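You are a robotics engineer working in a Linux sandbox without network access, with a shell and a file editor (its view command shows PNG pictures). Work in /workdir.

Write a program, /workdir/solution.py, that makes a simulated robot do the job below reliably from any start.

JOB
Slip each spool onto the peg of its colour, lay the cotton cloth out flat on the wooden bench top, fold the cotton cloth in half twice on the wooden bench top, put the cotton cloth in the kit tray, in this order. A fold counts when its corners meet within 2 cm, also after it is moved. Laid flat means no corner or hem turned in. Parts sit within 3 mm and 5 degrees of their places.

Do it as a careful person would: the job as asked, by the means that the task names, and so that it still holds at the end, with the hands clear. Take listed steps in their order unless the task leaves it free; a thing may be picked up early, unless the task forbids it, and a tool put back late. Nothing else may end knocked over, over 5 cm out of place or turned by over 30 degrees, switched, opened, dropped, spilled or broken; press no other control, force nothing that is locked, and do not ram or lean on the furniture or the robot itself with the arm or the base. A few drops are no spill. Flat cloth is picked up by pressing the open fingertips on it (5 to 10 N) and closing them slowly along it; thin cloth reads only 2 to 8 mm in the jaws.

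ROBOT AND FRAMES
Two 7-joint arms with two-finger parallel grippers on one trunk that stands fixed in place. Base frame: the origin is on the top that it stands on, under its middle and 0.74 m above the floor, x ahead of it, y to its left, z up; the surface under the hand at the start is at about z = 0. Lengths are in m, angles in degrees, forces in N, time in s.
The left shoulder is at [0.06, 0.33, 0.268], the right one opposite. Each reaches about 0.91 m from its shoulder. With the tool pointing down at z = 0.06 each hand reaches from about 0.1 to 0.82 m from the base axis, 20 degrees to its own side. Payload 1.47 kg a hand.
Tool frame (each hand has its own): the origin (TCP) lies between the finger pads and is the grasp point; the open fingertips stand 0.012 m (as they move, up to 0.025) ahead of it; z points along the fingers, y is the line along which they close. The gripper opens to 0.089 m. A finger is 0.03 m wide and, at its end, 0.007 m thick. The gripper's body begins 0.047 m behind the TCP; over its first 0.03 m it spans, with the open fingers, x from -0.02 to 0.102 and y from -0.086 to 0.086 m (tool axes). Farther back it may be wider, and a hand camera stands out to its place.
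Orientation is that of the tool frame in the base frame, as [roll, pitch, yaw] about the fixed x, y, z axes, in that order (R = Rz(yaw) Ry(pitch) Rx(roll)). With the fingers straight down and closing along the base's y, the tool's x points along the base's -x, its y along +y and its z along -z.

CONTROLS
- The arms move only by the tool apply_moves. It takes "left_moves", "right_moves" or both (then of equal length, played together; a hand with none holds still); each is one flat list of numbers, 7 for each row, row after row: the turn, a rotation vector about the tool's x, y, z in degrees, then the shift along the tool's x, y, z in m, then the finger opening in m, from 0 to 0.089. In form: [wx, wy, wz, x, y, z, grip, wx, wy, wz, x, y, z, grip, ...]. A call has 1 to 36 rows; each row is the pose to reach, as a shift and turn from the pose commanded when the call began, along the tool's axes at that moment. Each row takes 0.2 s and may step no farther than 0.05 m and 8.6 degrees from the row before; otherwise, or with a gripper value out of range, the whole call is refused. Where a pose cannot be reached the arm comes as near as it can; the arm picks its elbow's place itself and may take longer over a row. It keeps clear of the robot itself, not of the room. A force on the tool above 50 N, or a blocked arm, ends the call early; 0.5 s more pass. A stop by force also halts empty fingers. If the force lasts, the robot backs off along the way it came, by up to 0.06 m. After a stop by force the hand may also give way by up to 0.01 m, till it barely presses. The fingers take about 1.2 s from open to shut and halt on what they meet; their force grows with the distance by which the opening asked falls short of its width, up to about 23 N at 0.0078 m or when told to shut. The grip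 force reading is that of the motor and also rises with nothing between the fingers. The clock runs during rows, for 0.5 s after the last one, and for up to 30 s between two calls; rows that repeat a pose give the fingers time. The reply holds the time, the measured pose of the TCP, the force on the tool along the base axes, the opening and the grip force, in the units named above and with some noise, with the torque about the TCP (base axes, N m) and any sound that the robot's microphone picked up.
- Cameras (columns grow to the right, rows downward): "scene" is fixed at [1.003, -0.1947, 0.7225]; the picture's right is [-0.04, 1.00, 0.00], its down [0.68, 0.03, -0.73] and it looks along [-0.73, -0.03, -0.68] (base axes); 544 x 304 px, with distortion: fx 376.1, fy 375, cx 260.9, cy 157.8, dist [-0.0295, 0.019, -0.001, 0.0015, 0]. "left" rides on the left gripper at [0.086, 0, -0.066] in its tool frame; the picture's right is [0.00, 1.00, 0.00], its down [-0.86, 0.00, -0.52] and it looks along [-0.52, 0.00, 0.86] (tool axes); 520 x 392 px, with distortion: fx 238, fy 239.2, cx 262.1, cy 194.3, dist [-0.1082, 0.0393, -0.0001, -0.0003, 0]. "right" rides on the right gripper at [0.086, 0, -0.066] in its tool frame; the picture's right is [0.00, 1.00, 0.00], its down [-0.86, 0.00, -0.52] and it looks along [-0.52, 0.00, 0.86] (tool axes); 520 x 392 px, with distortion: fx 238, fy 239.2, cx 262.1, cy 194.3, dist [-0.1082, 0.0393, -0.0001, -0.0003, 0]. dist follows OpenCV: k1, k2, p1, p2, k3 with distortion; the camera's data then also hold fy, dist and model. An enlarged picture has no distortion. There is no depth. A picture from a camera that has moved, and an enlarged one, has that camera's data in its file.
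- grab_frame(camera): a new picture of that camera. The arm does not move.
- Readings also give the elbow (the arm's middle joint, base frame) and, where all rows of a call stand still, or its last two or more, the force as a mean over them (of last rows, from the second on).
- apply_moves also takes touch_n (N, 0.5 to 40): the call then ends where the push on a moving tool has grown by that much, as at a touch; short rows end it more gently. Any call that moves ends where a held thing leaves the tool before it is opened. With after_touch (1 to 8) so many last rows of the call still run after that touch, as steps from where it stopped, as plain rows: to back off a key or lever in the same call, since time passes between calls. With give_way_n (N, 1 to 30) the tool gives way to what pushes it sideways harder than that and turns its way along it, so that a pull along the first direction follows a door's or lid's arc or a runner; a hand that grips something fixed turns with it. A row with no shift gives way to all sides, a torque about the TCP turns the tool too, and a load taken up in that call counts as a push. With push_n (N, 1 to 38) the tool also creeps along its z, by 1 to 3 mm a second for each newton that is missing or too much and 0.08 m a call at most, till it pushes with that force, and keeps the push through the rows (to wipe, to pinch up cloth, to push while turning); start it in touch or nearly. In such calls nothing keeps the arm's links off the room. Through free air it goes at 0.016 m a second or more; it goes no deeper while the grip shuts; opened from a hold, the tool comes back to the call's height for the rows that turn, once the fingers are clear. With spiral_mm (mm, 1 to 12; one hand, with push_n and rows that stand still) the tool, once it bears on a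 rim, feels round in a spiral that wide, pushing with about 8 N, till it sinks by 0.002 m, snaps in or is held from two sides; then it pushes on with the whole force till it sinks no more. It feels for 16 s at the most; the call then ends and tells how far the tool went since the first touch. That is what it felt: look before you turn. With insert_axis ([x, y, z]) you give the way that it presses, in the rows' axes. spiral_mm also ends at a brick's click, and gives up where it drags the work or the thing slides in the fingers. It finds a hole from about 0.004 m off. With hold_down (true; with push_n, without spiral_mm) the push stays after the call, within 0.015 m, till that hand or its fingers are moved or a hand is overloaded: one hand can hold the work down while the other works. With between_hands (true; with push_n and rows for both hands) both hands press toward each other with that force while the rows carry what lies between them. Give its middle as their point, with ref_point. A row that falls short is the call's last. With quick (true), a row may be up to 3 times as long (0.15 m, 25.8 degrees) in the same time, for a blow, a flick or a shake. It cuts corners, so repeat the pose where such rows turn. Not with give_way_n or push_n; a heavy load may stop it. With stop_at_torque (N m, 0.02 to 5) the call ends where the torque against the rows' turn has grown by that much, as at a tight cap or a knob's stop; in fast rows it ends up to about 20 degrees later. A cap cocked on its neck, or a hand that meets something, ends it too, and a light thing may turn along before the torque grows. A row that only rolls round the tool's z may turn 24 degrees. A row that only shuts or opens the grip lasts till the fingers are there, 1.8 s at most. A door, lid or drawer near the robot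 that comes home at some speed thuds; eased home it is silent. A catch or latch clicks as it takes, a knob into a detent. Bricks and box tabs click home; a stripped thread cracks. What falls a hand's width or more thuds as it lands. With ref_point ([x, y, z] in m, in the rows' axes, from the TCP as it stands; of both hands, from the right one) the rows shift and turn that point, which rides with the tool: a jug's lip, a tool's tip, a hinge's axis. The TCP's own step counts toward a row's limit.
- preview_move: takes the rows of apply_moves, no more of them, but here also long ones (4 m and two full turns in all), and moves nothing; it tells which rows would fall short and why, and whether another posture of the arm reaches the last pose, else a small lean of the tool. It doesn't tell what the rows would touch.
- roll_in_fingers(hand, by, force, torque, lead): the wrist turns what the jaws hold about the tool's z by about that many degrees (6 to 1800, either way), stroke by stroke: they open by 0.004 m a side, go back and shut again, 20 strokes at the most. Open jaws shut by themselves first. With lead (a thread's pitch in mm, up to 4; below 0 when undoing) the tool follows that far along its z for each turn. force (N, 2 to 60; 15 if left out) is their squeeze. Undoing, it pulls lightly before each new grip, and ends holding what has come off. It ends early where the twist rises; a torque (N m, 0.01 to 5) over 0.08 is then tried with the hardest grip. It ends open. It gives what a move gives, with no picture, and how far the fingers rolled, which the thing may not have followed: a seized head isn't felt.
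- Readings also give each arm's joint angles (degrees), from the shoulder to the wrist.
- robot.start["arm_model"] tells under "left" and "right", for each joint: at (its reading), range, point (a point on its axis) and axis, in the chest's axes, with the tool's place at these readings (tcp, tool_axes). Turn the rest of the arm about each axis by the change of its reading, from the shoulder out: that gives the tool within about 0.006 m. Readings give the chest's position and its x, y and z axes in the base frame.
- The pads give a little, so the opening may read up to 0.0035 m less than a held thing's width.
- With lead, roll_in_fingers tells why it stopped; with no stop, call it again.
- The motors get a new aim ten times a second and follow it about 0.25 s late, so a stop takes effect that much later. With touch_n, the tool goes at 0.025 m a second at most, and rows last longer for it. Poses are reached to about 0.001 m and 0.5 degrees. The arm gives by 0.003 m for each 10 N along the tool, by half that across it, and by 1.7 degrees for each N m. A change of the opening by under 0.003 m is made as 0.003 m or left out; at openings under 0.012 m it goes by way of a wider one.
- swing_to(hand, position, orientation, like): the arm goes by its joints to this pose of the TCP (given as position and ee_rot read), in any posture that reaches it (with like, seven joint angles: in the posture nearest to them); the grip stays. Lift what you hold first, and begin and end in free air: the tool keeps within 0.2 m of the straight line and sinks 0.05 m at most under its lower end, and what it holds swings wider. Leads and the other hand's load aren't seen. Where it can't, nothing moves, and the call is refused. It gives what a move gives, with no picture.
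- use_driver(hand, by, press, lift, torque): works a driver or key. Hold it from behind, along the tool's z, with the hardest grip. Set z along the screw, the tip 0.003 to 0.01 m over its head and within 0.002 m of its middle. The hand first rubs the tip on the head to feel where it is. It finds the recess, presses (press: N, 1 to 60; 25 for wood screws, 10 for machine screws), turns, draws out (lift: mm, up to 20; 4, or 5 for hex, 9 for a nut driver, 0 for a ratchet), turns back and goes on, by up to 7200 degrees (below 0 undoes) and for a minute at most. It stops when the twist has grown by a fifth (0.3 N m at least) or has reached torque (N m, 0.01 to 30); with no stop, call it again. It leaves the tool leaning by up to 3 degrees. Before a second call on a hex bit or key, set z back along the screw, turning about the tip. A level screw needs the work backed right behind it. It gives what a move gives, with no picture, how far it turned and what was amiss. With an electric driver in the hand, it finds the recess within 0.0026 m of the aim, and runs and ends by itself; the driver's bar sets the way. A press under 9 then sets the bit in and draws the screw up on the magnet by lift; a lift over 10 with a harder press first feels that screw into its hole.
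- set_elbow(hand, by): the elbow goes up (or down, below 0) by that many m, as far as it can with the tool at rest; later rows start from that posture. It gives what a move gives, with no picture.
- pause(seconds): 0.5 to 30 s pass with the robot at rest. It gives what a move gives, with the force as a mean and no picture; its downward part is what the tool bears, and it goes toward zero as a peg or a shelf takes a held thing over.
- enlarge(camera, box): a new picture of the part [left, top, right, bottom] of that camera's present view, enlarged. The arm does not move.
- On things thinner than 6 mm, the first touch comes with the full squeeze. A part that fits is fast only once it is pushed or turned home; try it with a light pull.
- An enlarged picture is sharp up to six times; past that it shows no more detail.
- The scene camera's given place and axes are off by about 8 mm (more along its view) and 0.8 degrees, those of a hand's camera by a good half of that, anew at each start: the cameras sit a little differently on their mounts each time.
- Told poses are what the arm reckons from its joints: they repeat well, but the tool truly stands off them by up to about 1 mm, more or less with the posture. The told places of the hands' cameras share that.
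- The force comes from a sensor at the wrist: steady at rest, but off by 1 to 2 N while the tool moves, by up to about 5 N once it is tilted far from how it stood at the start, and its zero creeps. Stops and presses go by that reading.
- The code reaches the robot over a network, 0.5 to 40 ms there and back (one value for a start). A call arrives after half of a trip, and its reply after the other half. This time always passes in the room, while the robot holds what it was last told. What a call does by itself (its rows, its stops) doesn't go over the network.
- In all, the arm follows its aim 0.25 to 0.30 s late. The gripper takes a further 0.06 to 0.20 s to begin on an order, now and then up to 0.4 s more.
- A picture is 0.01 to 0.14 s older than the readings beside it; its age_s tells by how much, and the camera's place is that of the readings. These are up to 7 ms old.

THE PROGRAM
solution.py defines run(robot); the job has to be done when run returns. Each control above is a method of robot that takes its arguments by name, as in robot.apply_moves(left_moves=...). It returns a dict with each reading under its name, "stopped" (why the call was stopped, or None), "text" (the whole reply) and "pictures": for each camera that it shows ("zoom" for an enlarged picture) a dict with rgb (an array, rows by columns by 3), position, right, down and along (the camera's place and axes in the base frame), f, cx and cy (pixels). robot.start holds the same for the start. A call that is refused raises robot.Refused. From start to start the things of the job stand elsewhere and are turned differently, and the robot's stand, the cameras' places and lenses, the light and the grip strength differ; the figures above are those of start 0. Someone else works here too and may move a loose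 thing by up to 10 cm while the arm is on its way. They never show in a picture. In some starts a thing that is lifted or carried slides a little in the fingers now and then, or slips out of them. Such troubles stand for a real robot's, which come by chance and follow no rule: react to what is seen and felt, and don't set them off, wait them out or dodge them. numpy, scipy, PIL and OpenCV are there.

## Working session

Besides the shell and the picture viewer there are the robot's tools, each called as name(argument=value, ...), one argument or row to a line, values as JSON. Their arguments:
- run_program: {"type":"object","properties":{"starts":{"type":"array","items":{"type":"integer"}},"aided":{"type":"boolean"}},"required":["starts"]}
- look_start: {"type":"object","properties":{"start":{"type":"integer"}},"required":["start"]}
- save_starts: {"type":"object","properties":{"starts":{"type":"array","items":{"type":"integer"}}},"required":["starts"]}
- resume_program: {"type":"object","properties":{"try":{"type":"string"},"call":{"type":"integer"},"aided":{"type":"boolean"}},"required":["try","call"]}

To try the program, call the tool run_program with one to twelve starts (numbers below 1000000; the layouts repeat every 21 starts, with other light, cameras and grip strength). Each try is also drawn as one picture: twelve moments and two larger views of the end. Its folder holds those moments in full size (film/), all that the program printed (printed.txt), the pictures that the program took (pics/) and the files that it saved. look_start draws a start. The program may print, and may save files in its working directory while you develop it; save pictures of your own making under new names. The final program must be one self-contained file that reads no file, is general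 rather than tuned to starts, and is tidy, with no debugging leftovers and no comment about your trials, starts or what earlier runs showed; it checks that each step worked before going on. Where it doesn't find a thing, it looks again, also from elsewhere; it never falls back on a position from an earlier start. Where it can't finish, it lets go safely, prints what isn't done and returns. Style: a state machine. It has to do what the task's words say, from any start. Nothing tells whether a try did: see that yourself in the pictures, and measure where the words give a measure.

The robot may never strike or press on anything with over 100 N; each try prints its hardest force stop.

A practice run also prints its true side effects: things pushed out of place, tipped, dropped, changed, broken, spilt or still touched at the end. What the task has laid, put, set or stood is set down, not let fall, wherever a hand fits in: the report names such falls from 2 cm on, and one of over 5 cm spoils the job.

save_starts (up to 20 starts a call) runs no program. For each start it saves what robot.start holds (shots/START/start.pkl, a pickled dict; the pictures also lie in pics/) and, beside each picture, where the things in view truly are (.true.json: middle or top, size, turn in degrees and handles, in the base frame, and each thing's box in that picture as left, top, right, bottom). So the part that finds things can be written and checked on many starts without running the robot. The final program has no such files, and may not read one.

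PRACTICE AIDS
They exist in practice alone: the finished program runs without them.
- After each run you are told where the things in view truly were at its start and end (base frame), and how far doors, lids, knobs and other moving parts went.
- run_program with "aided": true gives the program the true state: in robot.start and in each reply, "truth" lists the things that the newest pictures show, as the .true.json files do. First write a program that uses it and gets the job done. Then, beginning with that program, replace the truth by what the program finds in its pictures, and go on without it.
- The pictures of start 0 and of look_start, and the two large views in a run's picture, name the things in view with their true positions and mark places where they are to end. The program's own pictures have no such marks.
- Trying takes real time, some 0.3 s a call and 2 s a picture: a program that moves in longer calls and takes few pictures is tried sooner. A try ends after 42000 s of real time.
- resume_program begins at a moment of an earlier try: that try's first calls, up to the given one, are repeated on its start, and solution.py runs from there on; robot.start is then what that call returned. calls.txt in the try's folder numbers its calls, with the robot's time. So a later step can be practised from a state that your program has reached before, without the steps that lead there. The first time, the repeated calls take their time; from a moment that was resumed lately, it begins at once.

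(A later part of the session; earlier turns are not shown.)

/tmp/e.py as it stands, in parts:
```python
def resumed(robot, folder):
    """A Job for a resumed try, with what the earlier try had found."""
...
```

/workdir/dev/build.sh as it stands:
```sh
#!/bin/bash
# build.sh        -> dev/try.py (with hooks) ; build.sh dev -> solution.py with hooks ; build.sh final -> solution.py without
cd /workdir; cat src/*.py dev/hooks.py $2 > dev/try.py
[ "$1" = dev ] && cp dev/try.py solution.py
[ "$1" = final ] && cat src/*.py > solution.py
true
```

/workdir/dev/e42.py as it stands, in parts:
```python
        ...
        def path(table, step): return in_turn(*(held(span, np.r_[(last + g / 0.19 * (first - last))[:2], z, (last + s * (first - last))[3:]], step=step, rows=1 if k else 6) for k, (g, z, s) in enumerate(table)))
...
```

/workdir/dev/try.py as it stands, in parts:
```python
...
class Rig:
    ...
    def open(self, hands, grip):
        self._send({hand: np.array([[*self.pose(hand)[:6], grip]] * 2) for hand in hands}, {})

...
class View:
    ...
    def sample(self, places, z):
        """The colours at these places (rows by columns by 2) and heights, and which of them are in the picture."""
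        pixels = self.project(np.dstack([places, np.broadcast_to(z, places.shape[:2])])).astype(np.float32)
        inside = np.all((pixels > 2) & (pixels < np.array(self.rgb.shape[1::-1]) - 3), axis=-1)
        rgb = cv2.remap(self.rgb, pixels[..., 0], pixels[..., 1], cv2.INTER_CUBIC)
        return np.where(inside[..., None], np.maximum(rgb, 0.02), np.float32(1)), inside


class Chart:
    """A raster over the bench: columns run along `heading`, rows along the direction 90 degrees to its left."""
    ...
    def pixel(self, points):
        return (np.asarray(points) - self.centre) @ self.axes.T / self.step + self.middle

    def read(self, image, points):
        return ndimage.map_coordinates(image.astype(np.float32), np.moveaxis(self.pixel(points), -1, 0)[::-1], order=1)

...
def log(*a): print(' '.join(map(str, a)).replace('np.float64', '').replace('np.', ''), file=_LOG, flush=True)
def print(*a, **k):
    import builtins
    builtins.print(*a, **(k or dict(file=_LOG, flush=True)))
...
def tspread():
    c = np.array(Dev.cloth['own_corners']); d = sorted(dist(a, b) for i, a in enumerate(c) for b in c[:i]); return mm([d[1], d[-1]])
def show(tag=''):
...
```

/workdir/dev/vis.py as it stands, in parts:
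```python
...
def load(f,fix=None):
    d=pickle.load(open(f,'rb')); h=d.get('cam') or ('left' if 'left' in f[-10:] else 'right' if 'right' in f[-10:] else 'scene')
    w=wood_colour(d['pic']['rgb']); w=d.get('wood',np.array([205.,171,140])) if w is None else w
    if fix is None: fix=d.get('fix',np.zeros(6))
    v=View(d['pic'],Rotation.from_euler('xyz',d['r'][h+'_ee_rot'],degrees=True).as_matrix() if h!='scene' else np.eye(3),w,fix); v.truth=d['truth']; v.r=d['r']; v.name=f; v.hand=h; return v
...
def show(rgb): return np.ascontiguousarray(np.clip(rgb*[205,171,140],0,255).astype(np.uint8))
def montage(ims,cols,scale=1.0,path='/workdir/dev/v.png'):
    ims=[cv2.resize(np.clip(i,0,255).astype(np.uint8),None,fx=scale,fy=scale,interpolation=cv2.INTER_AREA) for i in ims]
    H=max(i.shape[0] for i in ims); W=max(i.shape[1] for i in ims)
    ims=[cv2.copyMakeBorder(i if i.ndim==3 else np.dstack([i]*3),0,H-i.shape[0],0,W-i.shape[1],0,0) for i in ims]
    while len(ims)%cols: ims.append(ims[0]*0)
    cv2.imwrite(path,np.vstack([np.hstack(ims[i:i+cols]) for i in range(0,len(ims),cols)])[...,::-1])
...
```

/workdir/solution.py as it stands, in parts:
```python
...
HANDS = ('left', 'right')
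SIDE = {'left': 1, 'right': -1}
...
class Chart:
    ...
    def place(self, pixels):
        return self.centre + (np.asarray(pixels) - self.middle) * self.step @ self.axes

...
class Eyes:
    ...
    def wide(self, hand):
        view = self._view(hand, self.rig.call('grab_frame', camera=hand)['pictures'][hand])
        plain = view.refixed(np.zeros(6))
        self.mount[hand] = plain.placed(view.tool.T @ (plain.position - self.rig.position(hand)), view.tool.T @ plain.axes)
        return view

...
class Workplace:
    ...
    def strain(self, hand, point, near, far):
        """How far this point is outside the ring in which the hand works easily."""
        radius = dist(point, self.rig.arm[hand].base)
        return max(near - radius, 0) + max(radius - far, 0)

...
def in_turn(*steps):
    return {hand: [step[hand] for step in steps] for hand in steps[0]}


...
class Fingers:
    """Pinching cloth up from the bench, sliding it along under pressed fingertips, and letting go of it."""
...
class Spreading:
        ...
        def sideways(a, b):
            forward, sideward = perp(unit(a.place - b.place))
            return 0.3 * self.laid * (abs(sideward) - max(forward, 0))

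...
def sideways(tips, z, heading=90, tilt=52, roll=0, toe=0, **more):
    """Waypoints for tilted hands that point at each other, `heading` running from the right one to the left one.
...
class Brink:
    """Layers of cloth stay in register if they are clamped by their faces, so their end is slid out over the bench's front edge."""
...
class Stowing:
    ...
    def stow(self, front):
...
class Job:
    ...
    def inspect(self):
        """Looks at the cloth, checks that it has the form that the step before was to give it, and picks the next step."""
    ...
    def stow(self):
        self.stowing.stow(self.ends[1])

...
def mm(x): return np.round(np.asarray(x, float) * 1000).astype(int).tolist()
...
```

```bash
cd /workdir; cat > /tmp/pred.py <<'E'
import re,glob,sys,numpy as np,ast
np.set_printoptions(linewidth=220)
rows=[]
for f in sorted(sum((glob.glob(f'/workdir/runs/{r}_start*/log.txt') for r in sys.argv[1:]),[])):
    L=open(f).read().split('\n'); state=None; hist=[]; seen=None
    for l in L:
        if l.startswith('STATE') and l.split()[1]!='inspect': state=l.split()[1]
        if l.startswith('SEEN'):
            m=re.search(r"area (\S+).*'corners', (\[\[.*?\]\]), 'sides', (\[.*?\]), 'gaps', (\[.*?\])",l); seen=m and [float(m.group(1))]+[np.array(ast.literal_eval(m.group(k))) for k in (2,3,4)]
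        if l.startswith('TRUE inspect'): hist.append((state,np.array(ast.literal_eval(re.search(r'(\[\[.*\]\])',l).group(1)),float),seen))
    if not hist or hist[-1][0]!='stow': continue
    last=lambda s:[h for h in hist if h[0]==s][-1]
    sp=lambda C,n=3: max(np.linalg.norm((a-b)[:n]) for a in C for b in C)
    def sides(h):
        if not h[2]: return None
        c=h[2][1]; d=c-np.roll(c,1,0); alongx=np.abs(d[:,0])>np.abs(d[:,1]); return h[2][2][alongx].tolist()+h[2][2][~alongx].tolist()
    F1,F2,R,S=map(last,('fold_once','fold_twice','turn_round','stow'))
    rows.append((round(sp(S[1])),f.split('/')[-2].replace('_start','_'),'F1',sides(F1),F1[2][0],'F2',round(sp(F2[1],2)),sides(F2),'R',round(sp(R[1],2)),sides(R),R[2] and R[2][0],'S',sorted(sides(S) or []),S[2] and S[2][0],S[2] and S[2][3].max()))
for r in sorted(rows,key=lambda r:-r[0]): print(*r)
E
python3 /tmp/pred.py 043 044 045 049
```

```text
195 043_134 F1 [364, 355, 176, 175] 0.5 F2 8 [175, 177, 180, 174] R 20 [175, 181, 177, 177] 0.25 S [164, 182, 182, 183] 0.248 9
28 043_137 F1 [365, 349, 170, 176] 0.487 F2 21 [179, 177, 182, 174] R 22 [177, 183, 176, 180] 0.254 S [178, 179, 182, 188] 0.259 12
28 049_171 F1 [356, 353, 177, 176] 0.495 F2 8 [175, 176, 177, 173] R 7 [177, 176, 173, 179] 0.247 S [174, 178, 179, 182] 0.253 3
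23 044_101 F1 [355, 355, 177, 175] 0.496 F2 16 [174, 180, 179, 173] R 13 [180, 176, 174, 179] 0.25 S [153, 179, 182, 189] 0.243 8
19 044_63 F1 [361, 351, 175, 178] 0.497 F2 22 [177, 176, 179, 179] R 19 [178, 180, 179, 179] 0.253 S [154, 164, 183, 183] 0.23 10
19 045_151 F1 [354, 360, 175, 175] 0.496 F2 10 [176, 179, 181, 183] R 9 [179, 177, 183, 179] 0.256 S [177, 180, 180, 182] 0.257 11
17 044_147 F1 [357, 354, 177, 174] 0.494 F2 18 [176, 176, 180, 175] R 17 [177, 177, 176, 179] 0.25 S [179, 179, 181, 183] 0.259 6
17 049_152 F1 [359, 350, 178, 174] 0.494 F2 9 [175, 176, 177, 176] R 11 [177, 176, 176, 178] 0.248 S [174, 175, 177, 183] 0.251 3
16 044_134 F1 [358, 355, 177, 177] 0.5 F2 12 [177, 179, 182, 175] R 18 [182, 172, 182, 177] 0.252 S [179, 180, 181, 183] 0.26 10
16 049_158 F1 [361, 354, 178, 177] 0.501 F2 15 [176, 175, 179, 174] R 16 [175, 178, 176, 179] 0.249 S [172, 178, 183, 186] 0.255 6
15 043_127 F1 [360, 353, 175, 178] 0.498 F2 13 [176, 177, 178, 175] R 18 [175, 178, 176, 176] 0.247 S [176, 177, 179, 181] 0.253 5
14 044_141 F1 [356, 353, 177, 177] 0.496 F2 15 [174, 178, 178, 174] R 12 [178, 177, 174, 180] 0.25 S [164, 167, 174, 182] 0.234 3
14 045_314 F1 [361, 350, 176, 176] 0.495 F2 10 [177, 174, 179, 173] R 16 [176, 179, 179, 177] 0.251 S [175, 179, 182, 184] 0.257 3
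14 049_168 F1 [356, 356, 176, 176] 0.497 F2 8 [174, 175, 179, 175] R 8 [178, 175, 175, 179] 0.248 S [160, 161, 175, 184] 0.229 4
12 043_126 F1 [363, 357, 177, 173] 0.5 F2 17 [169, 178, 179, 175] R 17 [176, 177, 176, 178] 0.248 S [177, 178, 184, 184] 0.259 4
12 043_133 F1 [360, 351, 176, 174] 0.493 F2 12 [176, 176, 181, 175] R 9 [177, 178, 175, 179] 0.249 S [177, 179, 181, 182] 0.257 3
11 043_128 F1 [362, 340, 163, 180] 0.476 F2 17 [178, 174, 177, 177] R 17 [172, 178, 178, 176] 0.246 S [176, 178, 180, 181] 0.254 2
11 043_138 F1 [354, 355, 176, 176] 0.495 F2 11 [175, 175, 179, 175] R 11 [176, 176, 175, 179] 0.248 S [161, 162, 173, 187] 0.231 2
11 049_165 F1 [354, 356, 177, 175] 0.495 F2 11 [176, 178, 180, 173] R 9 [177, 178, 174, 181] 0.25 S [175, 179, 180, 182] 0.255 3
10 043_132 F1 [362, 355, 175, 170] 0.49 F2 9 [178, 174, 179, 177] R 11 [174, 178, 178, 178] 0.249 S [174, 181, 182, 185] 0.258 6
10 044_142 F1 [355, 354, 175, 176] 0.493 F2 10 [173, 180, 179, 174] R 10 [178, 175, 174, 179] 0.247 S [174, 179, 179, 181] 0.253 3
10 045_168 F1 [359, 355, 176, 175] 0.497 F2 4 [174, 176, 180, 173] R 8 [178, 174, 176, 178] 0.247 S [176, 177, 179, 183] 0.254 3
9 043_131 F1 [355, 352, 177, 177] 0.494 F2 7 [173, 174, 179, 175] R 6 [176, 176, 176, 177] 0.247 S [175, 176, 179, 183] 0.253 2
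9 044_136 F1 [358, 353, 178, 175] 0.497 F2 9 [178, 180, 180, 175] R 6 [180, 179, 175, 179] 0.252 S [177, 178, 179, 181] 0.254 4
9 044_139 F1 [355, 352, 176, 178] 0.496 F2 10 [177, 180, 177, 174] R 7 [179, 178, 172, 178] 0.249 S [170, 177, 177, 183] 0.249 2
9 045_153 F1 [361, 353, 177, 176] 0.499 F2 10 [175, 175, 179, 176] R 12 [174, 178, 178, 177] 0.248 S [174, 179, 179, 184] 0.254 4
9 049_155 F1 [358, 355, 176, 176] 0.497 F2 11 [176, 176, 177, 175] R 12 [177, 176, 174, 178] 0.247 S [164, 175, 177, 181] 0.242 5
9 049_156 F1 [355, 350, 178, 176] 0.494 F2 7 [176, 176, 178, 179] R 7 [176, 175, 178, 177] 0.248 S [177, 179, 181, 183] 0.258 3
9 049_163 F1 [359, 354, 177, 175] 0.499 F2 4 [177, 178, 181, 173] R 4 [178, 179, 174, 181] 0.251 S [176, 179, 179, 184] 0.256 2
9 049_164 F1 [356, 355, 176, 175] 0.495 F2 11 [177, 174, 178, 177] R 9 [175, 178, 177, 178] 0.249 S [177, 179, 181, 184] 0.258 5
8 045_161 F1 [355, 354, 178, 176] 0.497 F2 5 [174, 176, 179, 176] R 6 [177, 175, 177, 178] 0.248 S [174, 178, 179, 183] 0.254 2
8 049_162 F1 [350, 357, 177, 174] 0.492 F2 6 [172, 176, 178, 173] R 7 [176, 174, 176, 177] 0.245 S [165, 168, 170, 188] 0.237 4
7 043_150 F1 [355, 356, 178, 176] 0.498 F2 5 [178, 176, 179, 174] R 4 [175, 178, 175, 178] 0.248 S [174, 177, 178, 181] 0.25 3
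7 044_137 F1 [357, 353, 178, 176] 0.497 F2 9 [174, 177, 180, 174] R 7 [176, 177, 175, 178] 0.247 S [179, 179, 180, 180] 0.256 4
7 049_157 F1 [356, 352, 174, 176] 0.492 F2 5 [175, 179, 178, 174] R 5 [179, 177, 173, 179] 0.249 S [158, 159, 182, 182] 0.23 5
6 044_135 F1 [360, 356, 176, 176] 0.499 F2 4 [174, 178, 180, 174] R 5 [178, 174, 175, 179] 0.247 S [174, 178, 179, 185] 0.255 6
6 044_143 F1 [355, 354, 175, 176] 0.494 F2 13 [175, 178, 179, 173] R 11 [178, 177, 174, 179] 0.249 S [162, 164, 174, 184] 0.231 4
6 044_144 F1 [356, 355, 178, 176] 0.499 F2 8 [177, 177, 180, 174] R 4 [178, 179, 174, 179] 0.25 S [175, 176, 177, 184] 0.252 2
6 045_148 F1 [359, 355, 178, 176] 0.501 F2 4 [172, 172, 179, 172] R 4 [176, 177, 175, 179] 0.248 S [176, 180, 181, 182] 0.257 3
6 045_159 F1 [356, 355, 178, 175] 0.498 F2 11 [177, 176, 180, 173] R 8 [176, 179, 174, 180] 0.25 S [174, 179, 180, 183] 0.255 3
5 045_166 F1 [355, 352, 177, 177] 0.496 F2 6 [172, 176, 181, 176] R 5 [176, 175, 176, 179] 0.249 S [175, 177, 179, 181] 0.252 4
5 049_160 F1 [355, 351, 176, 176] 0.494 F2 8 [174, 176, 179, 173] R 7 [175, 175, 174, 179] 0.246 S [178, 181, 182, 182] 0.259 5
4 043_140 F1 [356, 351, 176, 175] 0.492 F2 7 [175, 175, 180, 173] R 7 [176, 176, 174, 178] 0.246 S [174, 176, 179, 184] 0.253 3
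4 045_149 F1 [359, 354, 178, 178] 0.503 F2 6 [178, 178, 181, 175] R 4 [176, 180, 177, 179] 0.252 S [174, 178, 180, 182] 0.253 3
4 045_154 F1 [355, 354, 178, 174] 0.494 F2 8 [176, 176, 178, 174] R 6 [177, 180, 174, 179] 0.251 S [175, 178, 180, 183] 0.255 3
```

```bash
cd /workdir/dev; cat > /tmp/z2.py <<'E'
import sys; sys.path.insert(0,'/workdir/dev')
from vis import *
ims=[]
for a in sys.argv[1:]:
    run,s=a.split('_')
    fs=sorted(glob.glob(f'/workdir/runs/{run}_start{s}/k*_inspect2_*.pkl')); f=fs[-2]
    v=load(f); c=[t for t in v.truth if 'own_corners' in t][0]; C=np.array(c['own_corners'])
    ch=Chart(np.array(c['centre'][:2]),0.14,0.14/200,-90); im=show(v.sample(ch.points,0.01)[0])[::-1].copy()
    for i,p in enumerate(C):
        q=ch.pixel(p[:2]); q=(int(q[0]),int(im.shape[0]-1-q[1])); cv2.circle(im,q,2,(255,0,0),-1)
    cv2.putText(im,f"{a} z{(C[:,2]*1000).round().astype(int)}",(3,13),0,0.45,(0,0,0),1); ims.append(im)
montage(ims,4,0.9)
E
python3 /tmp/z2.py 043_137 044_101 044_63 045_151 044_134 044_147 049_171 049_158
```

```text
(no output)
```

View /workdir/dev/v.png

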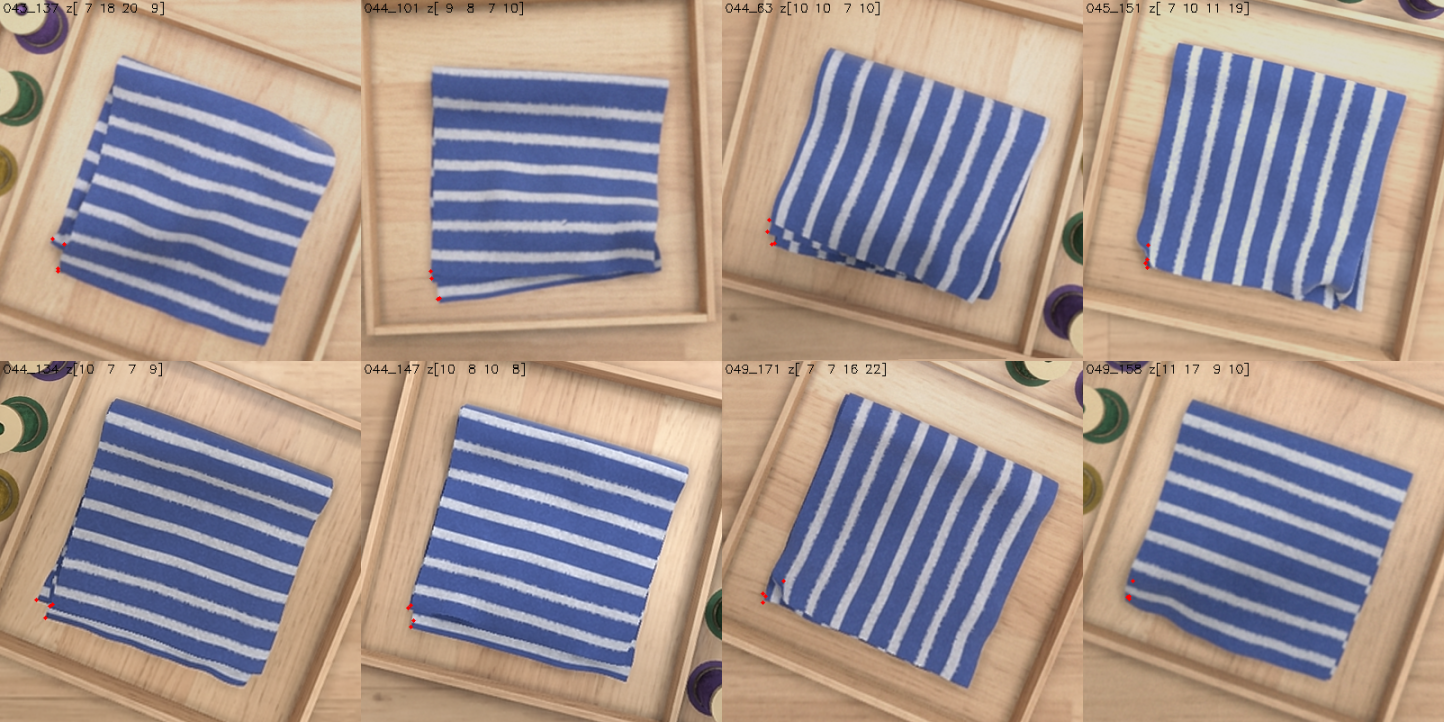

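```bash
cd /workdir
cat > /tmp/expC.py <<'E'

def _stages(self, front):
    def at(out, aside, z, grip=self.JAWS, **more):
        return sideways({h: tips[h] + [out, SIDE[h] * max(aside, inmost[h])] for h in HANDS}, z, toe=self.TOE, grip=grip, **more)
    tips = self.tips(front)
    inmost = {h: min(1.4 * self.place.strain(h, tips[h], 0, 0.782) - DEEPER, 0) for h in HANDS}
    log('INMOST', mm(list(inmost.values())))
    enter = in_turn(at(0.015, 0.035, -0.01), at(0.003, 0.028, -0.01, step=0.01), at(X0, -DEEPER, -0.01, step=0.013))
    return at(0.025, 0.04, 0.073), enter, in_turn(at(X1, 0, Z1, G1, rows=6), at(0, 0, 0.003, 0.0))
Brink.stages = _stages

def run(robot):
    job = resumed(robot, FOLDER); job.form = 'packet'; job.steps = ['bring_out']
    job.brink.sides = dict(left=0.177, right=0.177)
    carry = Fingers.carry
    def carry2(self, ways):
        carry(self, ways)
        if len(ways['left']) == 2: self.place.eyes.wide('left'); show('clamped')
    Fingers.carry = carry2
    log(job.inspect()); job.stow(); job.inspect()
E
cat > dev/expc.sh <<'E'
#!/bin/bash
cd /workdir; (cat dev/resume.py /tmp/expC.py; echo "FOLDER='/workdir/runs/$1'; X0,X1,DEEPER,Z1,G1=$2") > /tmp/e.py; dev/build.sh dev /tmp/e.py; python3 -c "import ast;ast.parse(open('solution.py').read())"
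E
chmod +x dev/expc.sh; dev/expc.sh 049_start171 "0.0,0.009,0.022,0.003,0.03"; grep -A14 "TRUE inspect2 call 327" runs/049_start171/log.txt | cut -c1-200
```

```text
TRUE inspect2 call 327 [[646, 27, 2], [649, 31, 0], [641, 32, -14], [632, 31, -17]] open 0.27 top 0.014 spread [10, 24]
STATE stow t 604.3 real 2754
CLAMP (False, arms(15, 22)11)
CLAMP (False, r7pole-3)
  [328] t=608.9 r swing p=[0.6674, -0.1812, 0.1603] o=[6, -5, 52] F=[-0.6, -0.3, 0.2] w=0.0887 gf=0.1 j=[-3, 40, 0, 82, 53, 77, 149]  
  [329] t=612.7 l swing p=[0.6672, 0.0684, 0.1599] o=[-6, -5, -52] F=[0.3, 0.0, -0.2] w=0.0887 gf=0.1 j=[7, 41, 2, 81, 57, 69, 155]  
  [330] t=613.8 l p=[0.6676, 0.0696, 0.0883] o=[-6, -6, -52] F=[0.1, -0.1, -0.6] w=0.0799 gf=0.1 j=[7, 48, 2, 81, 58, 65, 149]  
  [330] t=613.8 r p=[0.6664, -0.1802, 0.0875] o=[6, -6, 52] F=[-0.7, -0.3, 0.0] w=0.0799 gf=0.0 j=[-3, 47, 0, 82, 54, 72, 144]  
  [331] t=620.3 l p=[0.6449, 0.006, 0.0048] o=[-6, -6, -52] F=[0.1, 0.0, -0.2] w=0.0799 gf=0.1 j=[12, 56, 6, 81, 63, 55, 145] touch_n=12 
  [331] t=620.3 r p=[0.645, -0.1184, 0.0052] o=[6, -6, 52] F=[-0.8, -0.5, 0.2] w=0.0799 gf=0.1 j=[2, 53, 4, 86, 59, 62, 138] touch_n=12 
  [332] t=623.2 l p=[0.6415, 0.0254, 0.0217] o=[-6, -6, -52] F=[0.0, -3.3, 3.5] w=0.0036 gf=23.4 j=[10, 52, 6, 85, 63, 56, 144]  
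  [332] t=623.2 r p=[0.6428, -0.1398, 0.0204] o=[6, -5, 52] F=[-1.0, 1.0, 2.7] w=0.0036 gf=23.1 j=[0, 50, 3, 88, 59, 63, 138]  
CLAMP (True, {'right': [646, -144], 'left': [646, 31]}, [(0.0036, 23.4), (0.0036, 23.1)])
  [333] t=631.1 l p=[0.4602, 0.2553, 0.257] o=[-157, -10, -33] F=[-1.6, -7.3, -0.3] w=0.0036 gf=23.2 j=[-8, -5, 2, 120, 32, 81, 7]  
  [333] t=631.1 r p=[0.4214, 0.118, 0.2594] o=[124, 7, 23] F=[1.0, 6.8, -0.3] w=0.0036 gf=22.6 j=[9, 6, 40, 114, 9, 39, 99]  
```

resume_program(
  try="049_start171",
  call=327,
  aided=true,
)

```text
start 171: the program ran to its end; ended at 646 s after 18 calls; force stops 0; side effects: none; picture: runs/050_start171/film.png
truly, at the start (base frame, m): twine spool middle [0.243, 0.301, 0.027], turned 67.0 degrees; twine spool middle [0.339, 0.271, 0.027], turned 67.0 degrees; twine spool middle [0.303, 0.417, 0.027], turned 67.0 degrees; twine spool middle [0.385, 0.354, 0.027], turned 67.0 degrees; cotton cloth middle [0.315, -0.363, 0.024], its own corners [[0.258, -0.474, 0.001], [0.327, -0.406, 0.024], [0.368, -0.386, 0.001], [0.221, -0.314, 0.001]], 21% lying open; wooden bench top top [0.218, 0.18, 0.0], turned 90.0 degrees; kit tray top [0.32, 0.333, 0.006], turned -113.0 degrees; kit tray middle [0.349, 0.321, 0.025], turned -113.0 degrees
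truly, at the end (base frame, m): twine spool middle [0.502, 0.352, 0.027], turned 78.0 degrees; twine spool middle [0.478, 0.297, 0.027], turned 74.0 degrees; twine spool middle [0.455, 0.242, 0.027], turned 34.0 degrees; twine spool middle [0.431, 0.187, 0.027], turned 42.0 degrees; cotton cloth middle [0.314, 0.341, 0.009], its own corners [[0.277, 0.45, 0.007], [0.272, 0.452, 0.008], [0.273, 0.447, 0.017], [0.277, 0.442, 0.02]], 26% lying open; wooden bench top top [0.218, 0.18, 0.0], turned 90.0 degrees; kit tray top [0.321, 0.332, 0.006], turned -113.0 degrees; kit tray middle [0.35, 0.32, 0.025], turned -113.0 degrees
```

```bash
cd /workdir; grep -E "TRUE|INMOST|touch_n|CLAMP" runs/050_start171/log.txt | cut -c1-190 | uniq | tail; dev/expc.sh 049_start171 "0.0,0.009,0.032,0.003,0.03"
```

```text
INMOST [-22, -22]
CLAMP (False, arms(15, 22)11)
INMOST [-22, -22]
CLAMP (False, r7pole-3)
INMOST [-22, -22]
  [9] t=621.1 l p=[0.6425, 0.0069, 0.0056] o=[-6, -6, -52] F=[0.4, -0.1, -0.3] w=0.0799 gf=0.0 j=[12, 55, 6, 82, 63, 55, 144] touch_n=12 
  [9] t=621.1 r p=[0.6422, -0.1182, 0.0046] o=[6, -6, 52] F=[-0.8, -0.4, 0.2] w=0.0799 gf=0.0 j=[2, 52, 3, 87, 60, 62, 138] touch_n=12 
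TRUE clamped call 11 [[636, 25, 22], [639, 28, 23], [639, 27, 22], [633, 25, 19]] open 0.26 top 0.023 spread [4, 8]
CLAMP (True, {'right': [648, -143], 'left': [646, 31]}, [(0.0032, 22.5), (0.0036, 22.7)])
TRUE inspect2 call 18 [[277, 450, 7], [272, 452, 8], [273, 447, 17], [277, 442, 20]] open 0.26 top 0.022 spread [7, 16]
```

resume_program(
  try="049_start171",
  call=327,
  aided=true,
)

```text
start 171: the program ran to its end; ended at 647 s after 18 calls; force stops 0; side effects: none; picture: runs/051_start171/film.png
truly, at the start (base frame, m): twine spool middle [0.243, 0.301, 0.027], turned 67.0 degrees; twine spool middle [0.339, 0.271, 0.027], turned 67.0 degrees; twine spool middle [0.303, 0.417, 0.027], turned 67.0 degrees; twine spool middle [0.385, 0.354, 0.027], turned 67.0 degrees; cotton cloth middle [0.315, -0.363, 0.024], its own corners [[0.258, -0.474, 0.001], [0.327, -0.406, 0.024], [0.368, -0.386, 0.001], [0.221, -0.314, 0.001]], 21% lying open; wooden bench top top [0.218, 0.18, 0.0], turned 90.0 degrees; kit tray top [0.32, 0.333, 0.006], turned -113.0 degrees; kit tray middle [0.349, 0.321, 0.025], turned -113.0 degrees
truly, at the end (base frame, m): twine spool middle [0.502, 0.352, 0.027], turned 78.0 degrees; twine spool middle [0.478, 0.297, 0.027], turned 74.0 degrees; twine spool middle [0.455, 0.242, 0.027], turned 34.0 degrees; twine spool middle [0.431, 0.187, 0.027], turned 42.0 degrees; cotton cloth middle [0.311, 0.337, 0.009], its own corners [[0.273, 0.447, 0.007], [0.268, 0.449, 0.008], [0.272, 0.446, 0.012], [0.272, 0.444, 0.018]], 26% lying open; wooden bench top top [0.218, 0.18, 0.0], turned 90.0 degrees; kit tray top [0.321, 0.332, 0.006], turned -113.0 degrees; kit tray middle [0.35, 0.32, 0.025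], turned -113.0 degrees
```

```bash
cd /workdir; ls; ls src; wc -l src/*.py; cat dev/build.sh
```

```text
__pycache__
dev
pics
runs
shots
solution.py
src
src_027
start0
a_arms.py
b_sight.py
c_kit.py
d_outline.py
e_bench.py
f_spools.py
g_cloth.py
h_folds.py
i_job.py
   470 src/a_arms.py
   233 src/b_sight.py
   129 src/c_kit.py
   168 src/d_outline.py
   146 src/e_bench.py
   138 src/f_spools.py
   359 src/g_cloth.py
   286 src/h_folds.py
   140 src/i_job.py
  2069 total
#!/bin/bash
# build.sh        -> dev/try.py (with hooks) ; build.sh dev -> solution.py with hooks ; build.sh final -> solution.py without
cd /workdir; cat src/*.py dev/hooks.py $2 > dev/try.py
[ "$1" = dev ] && cp dev/try.py solution.py
[ "$1" = final ] && cat src/*.py > solution.py
true
```

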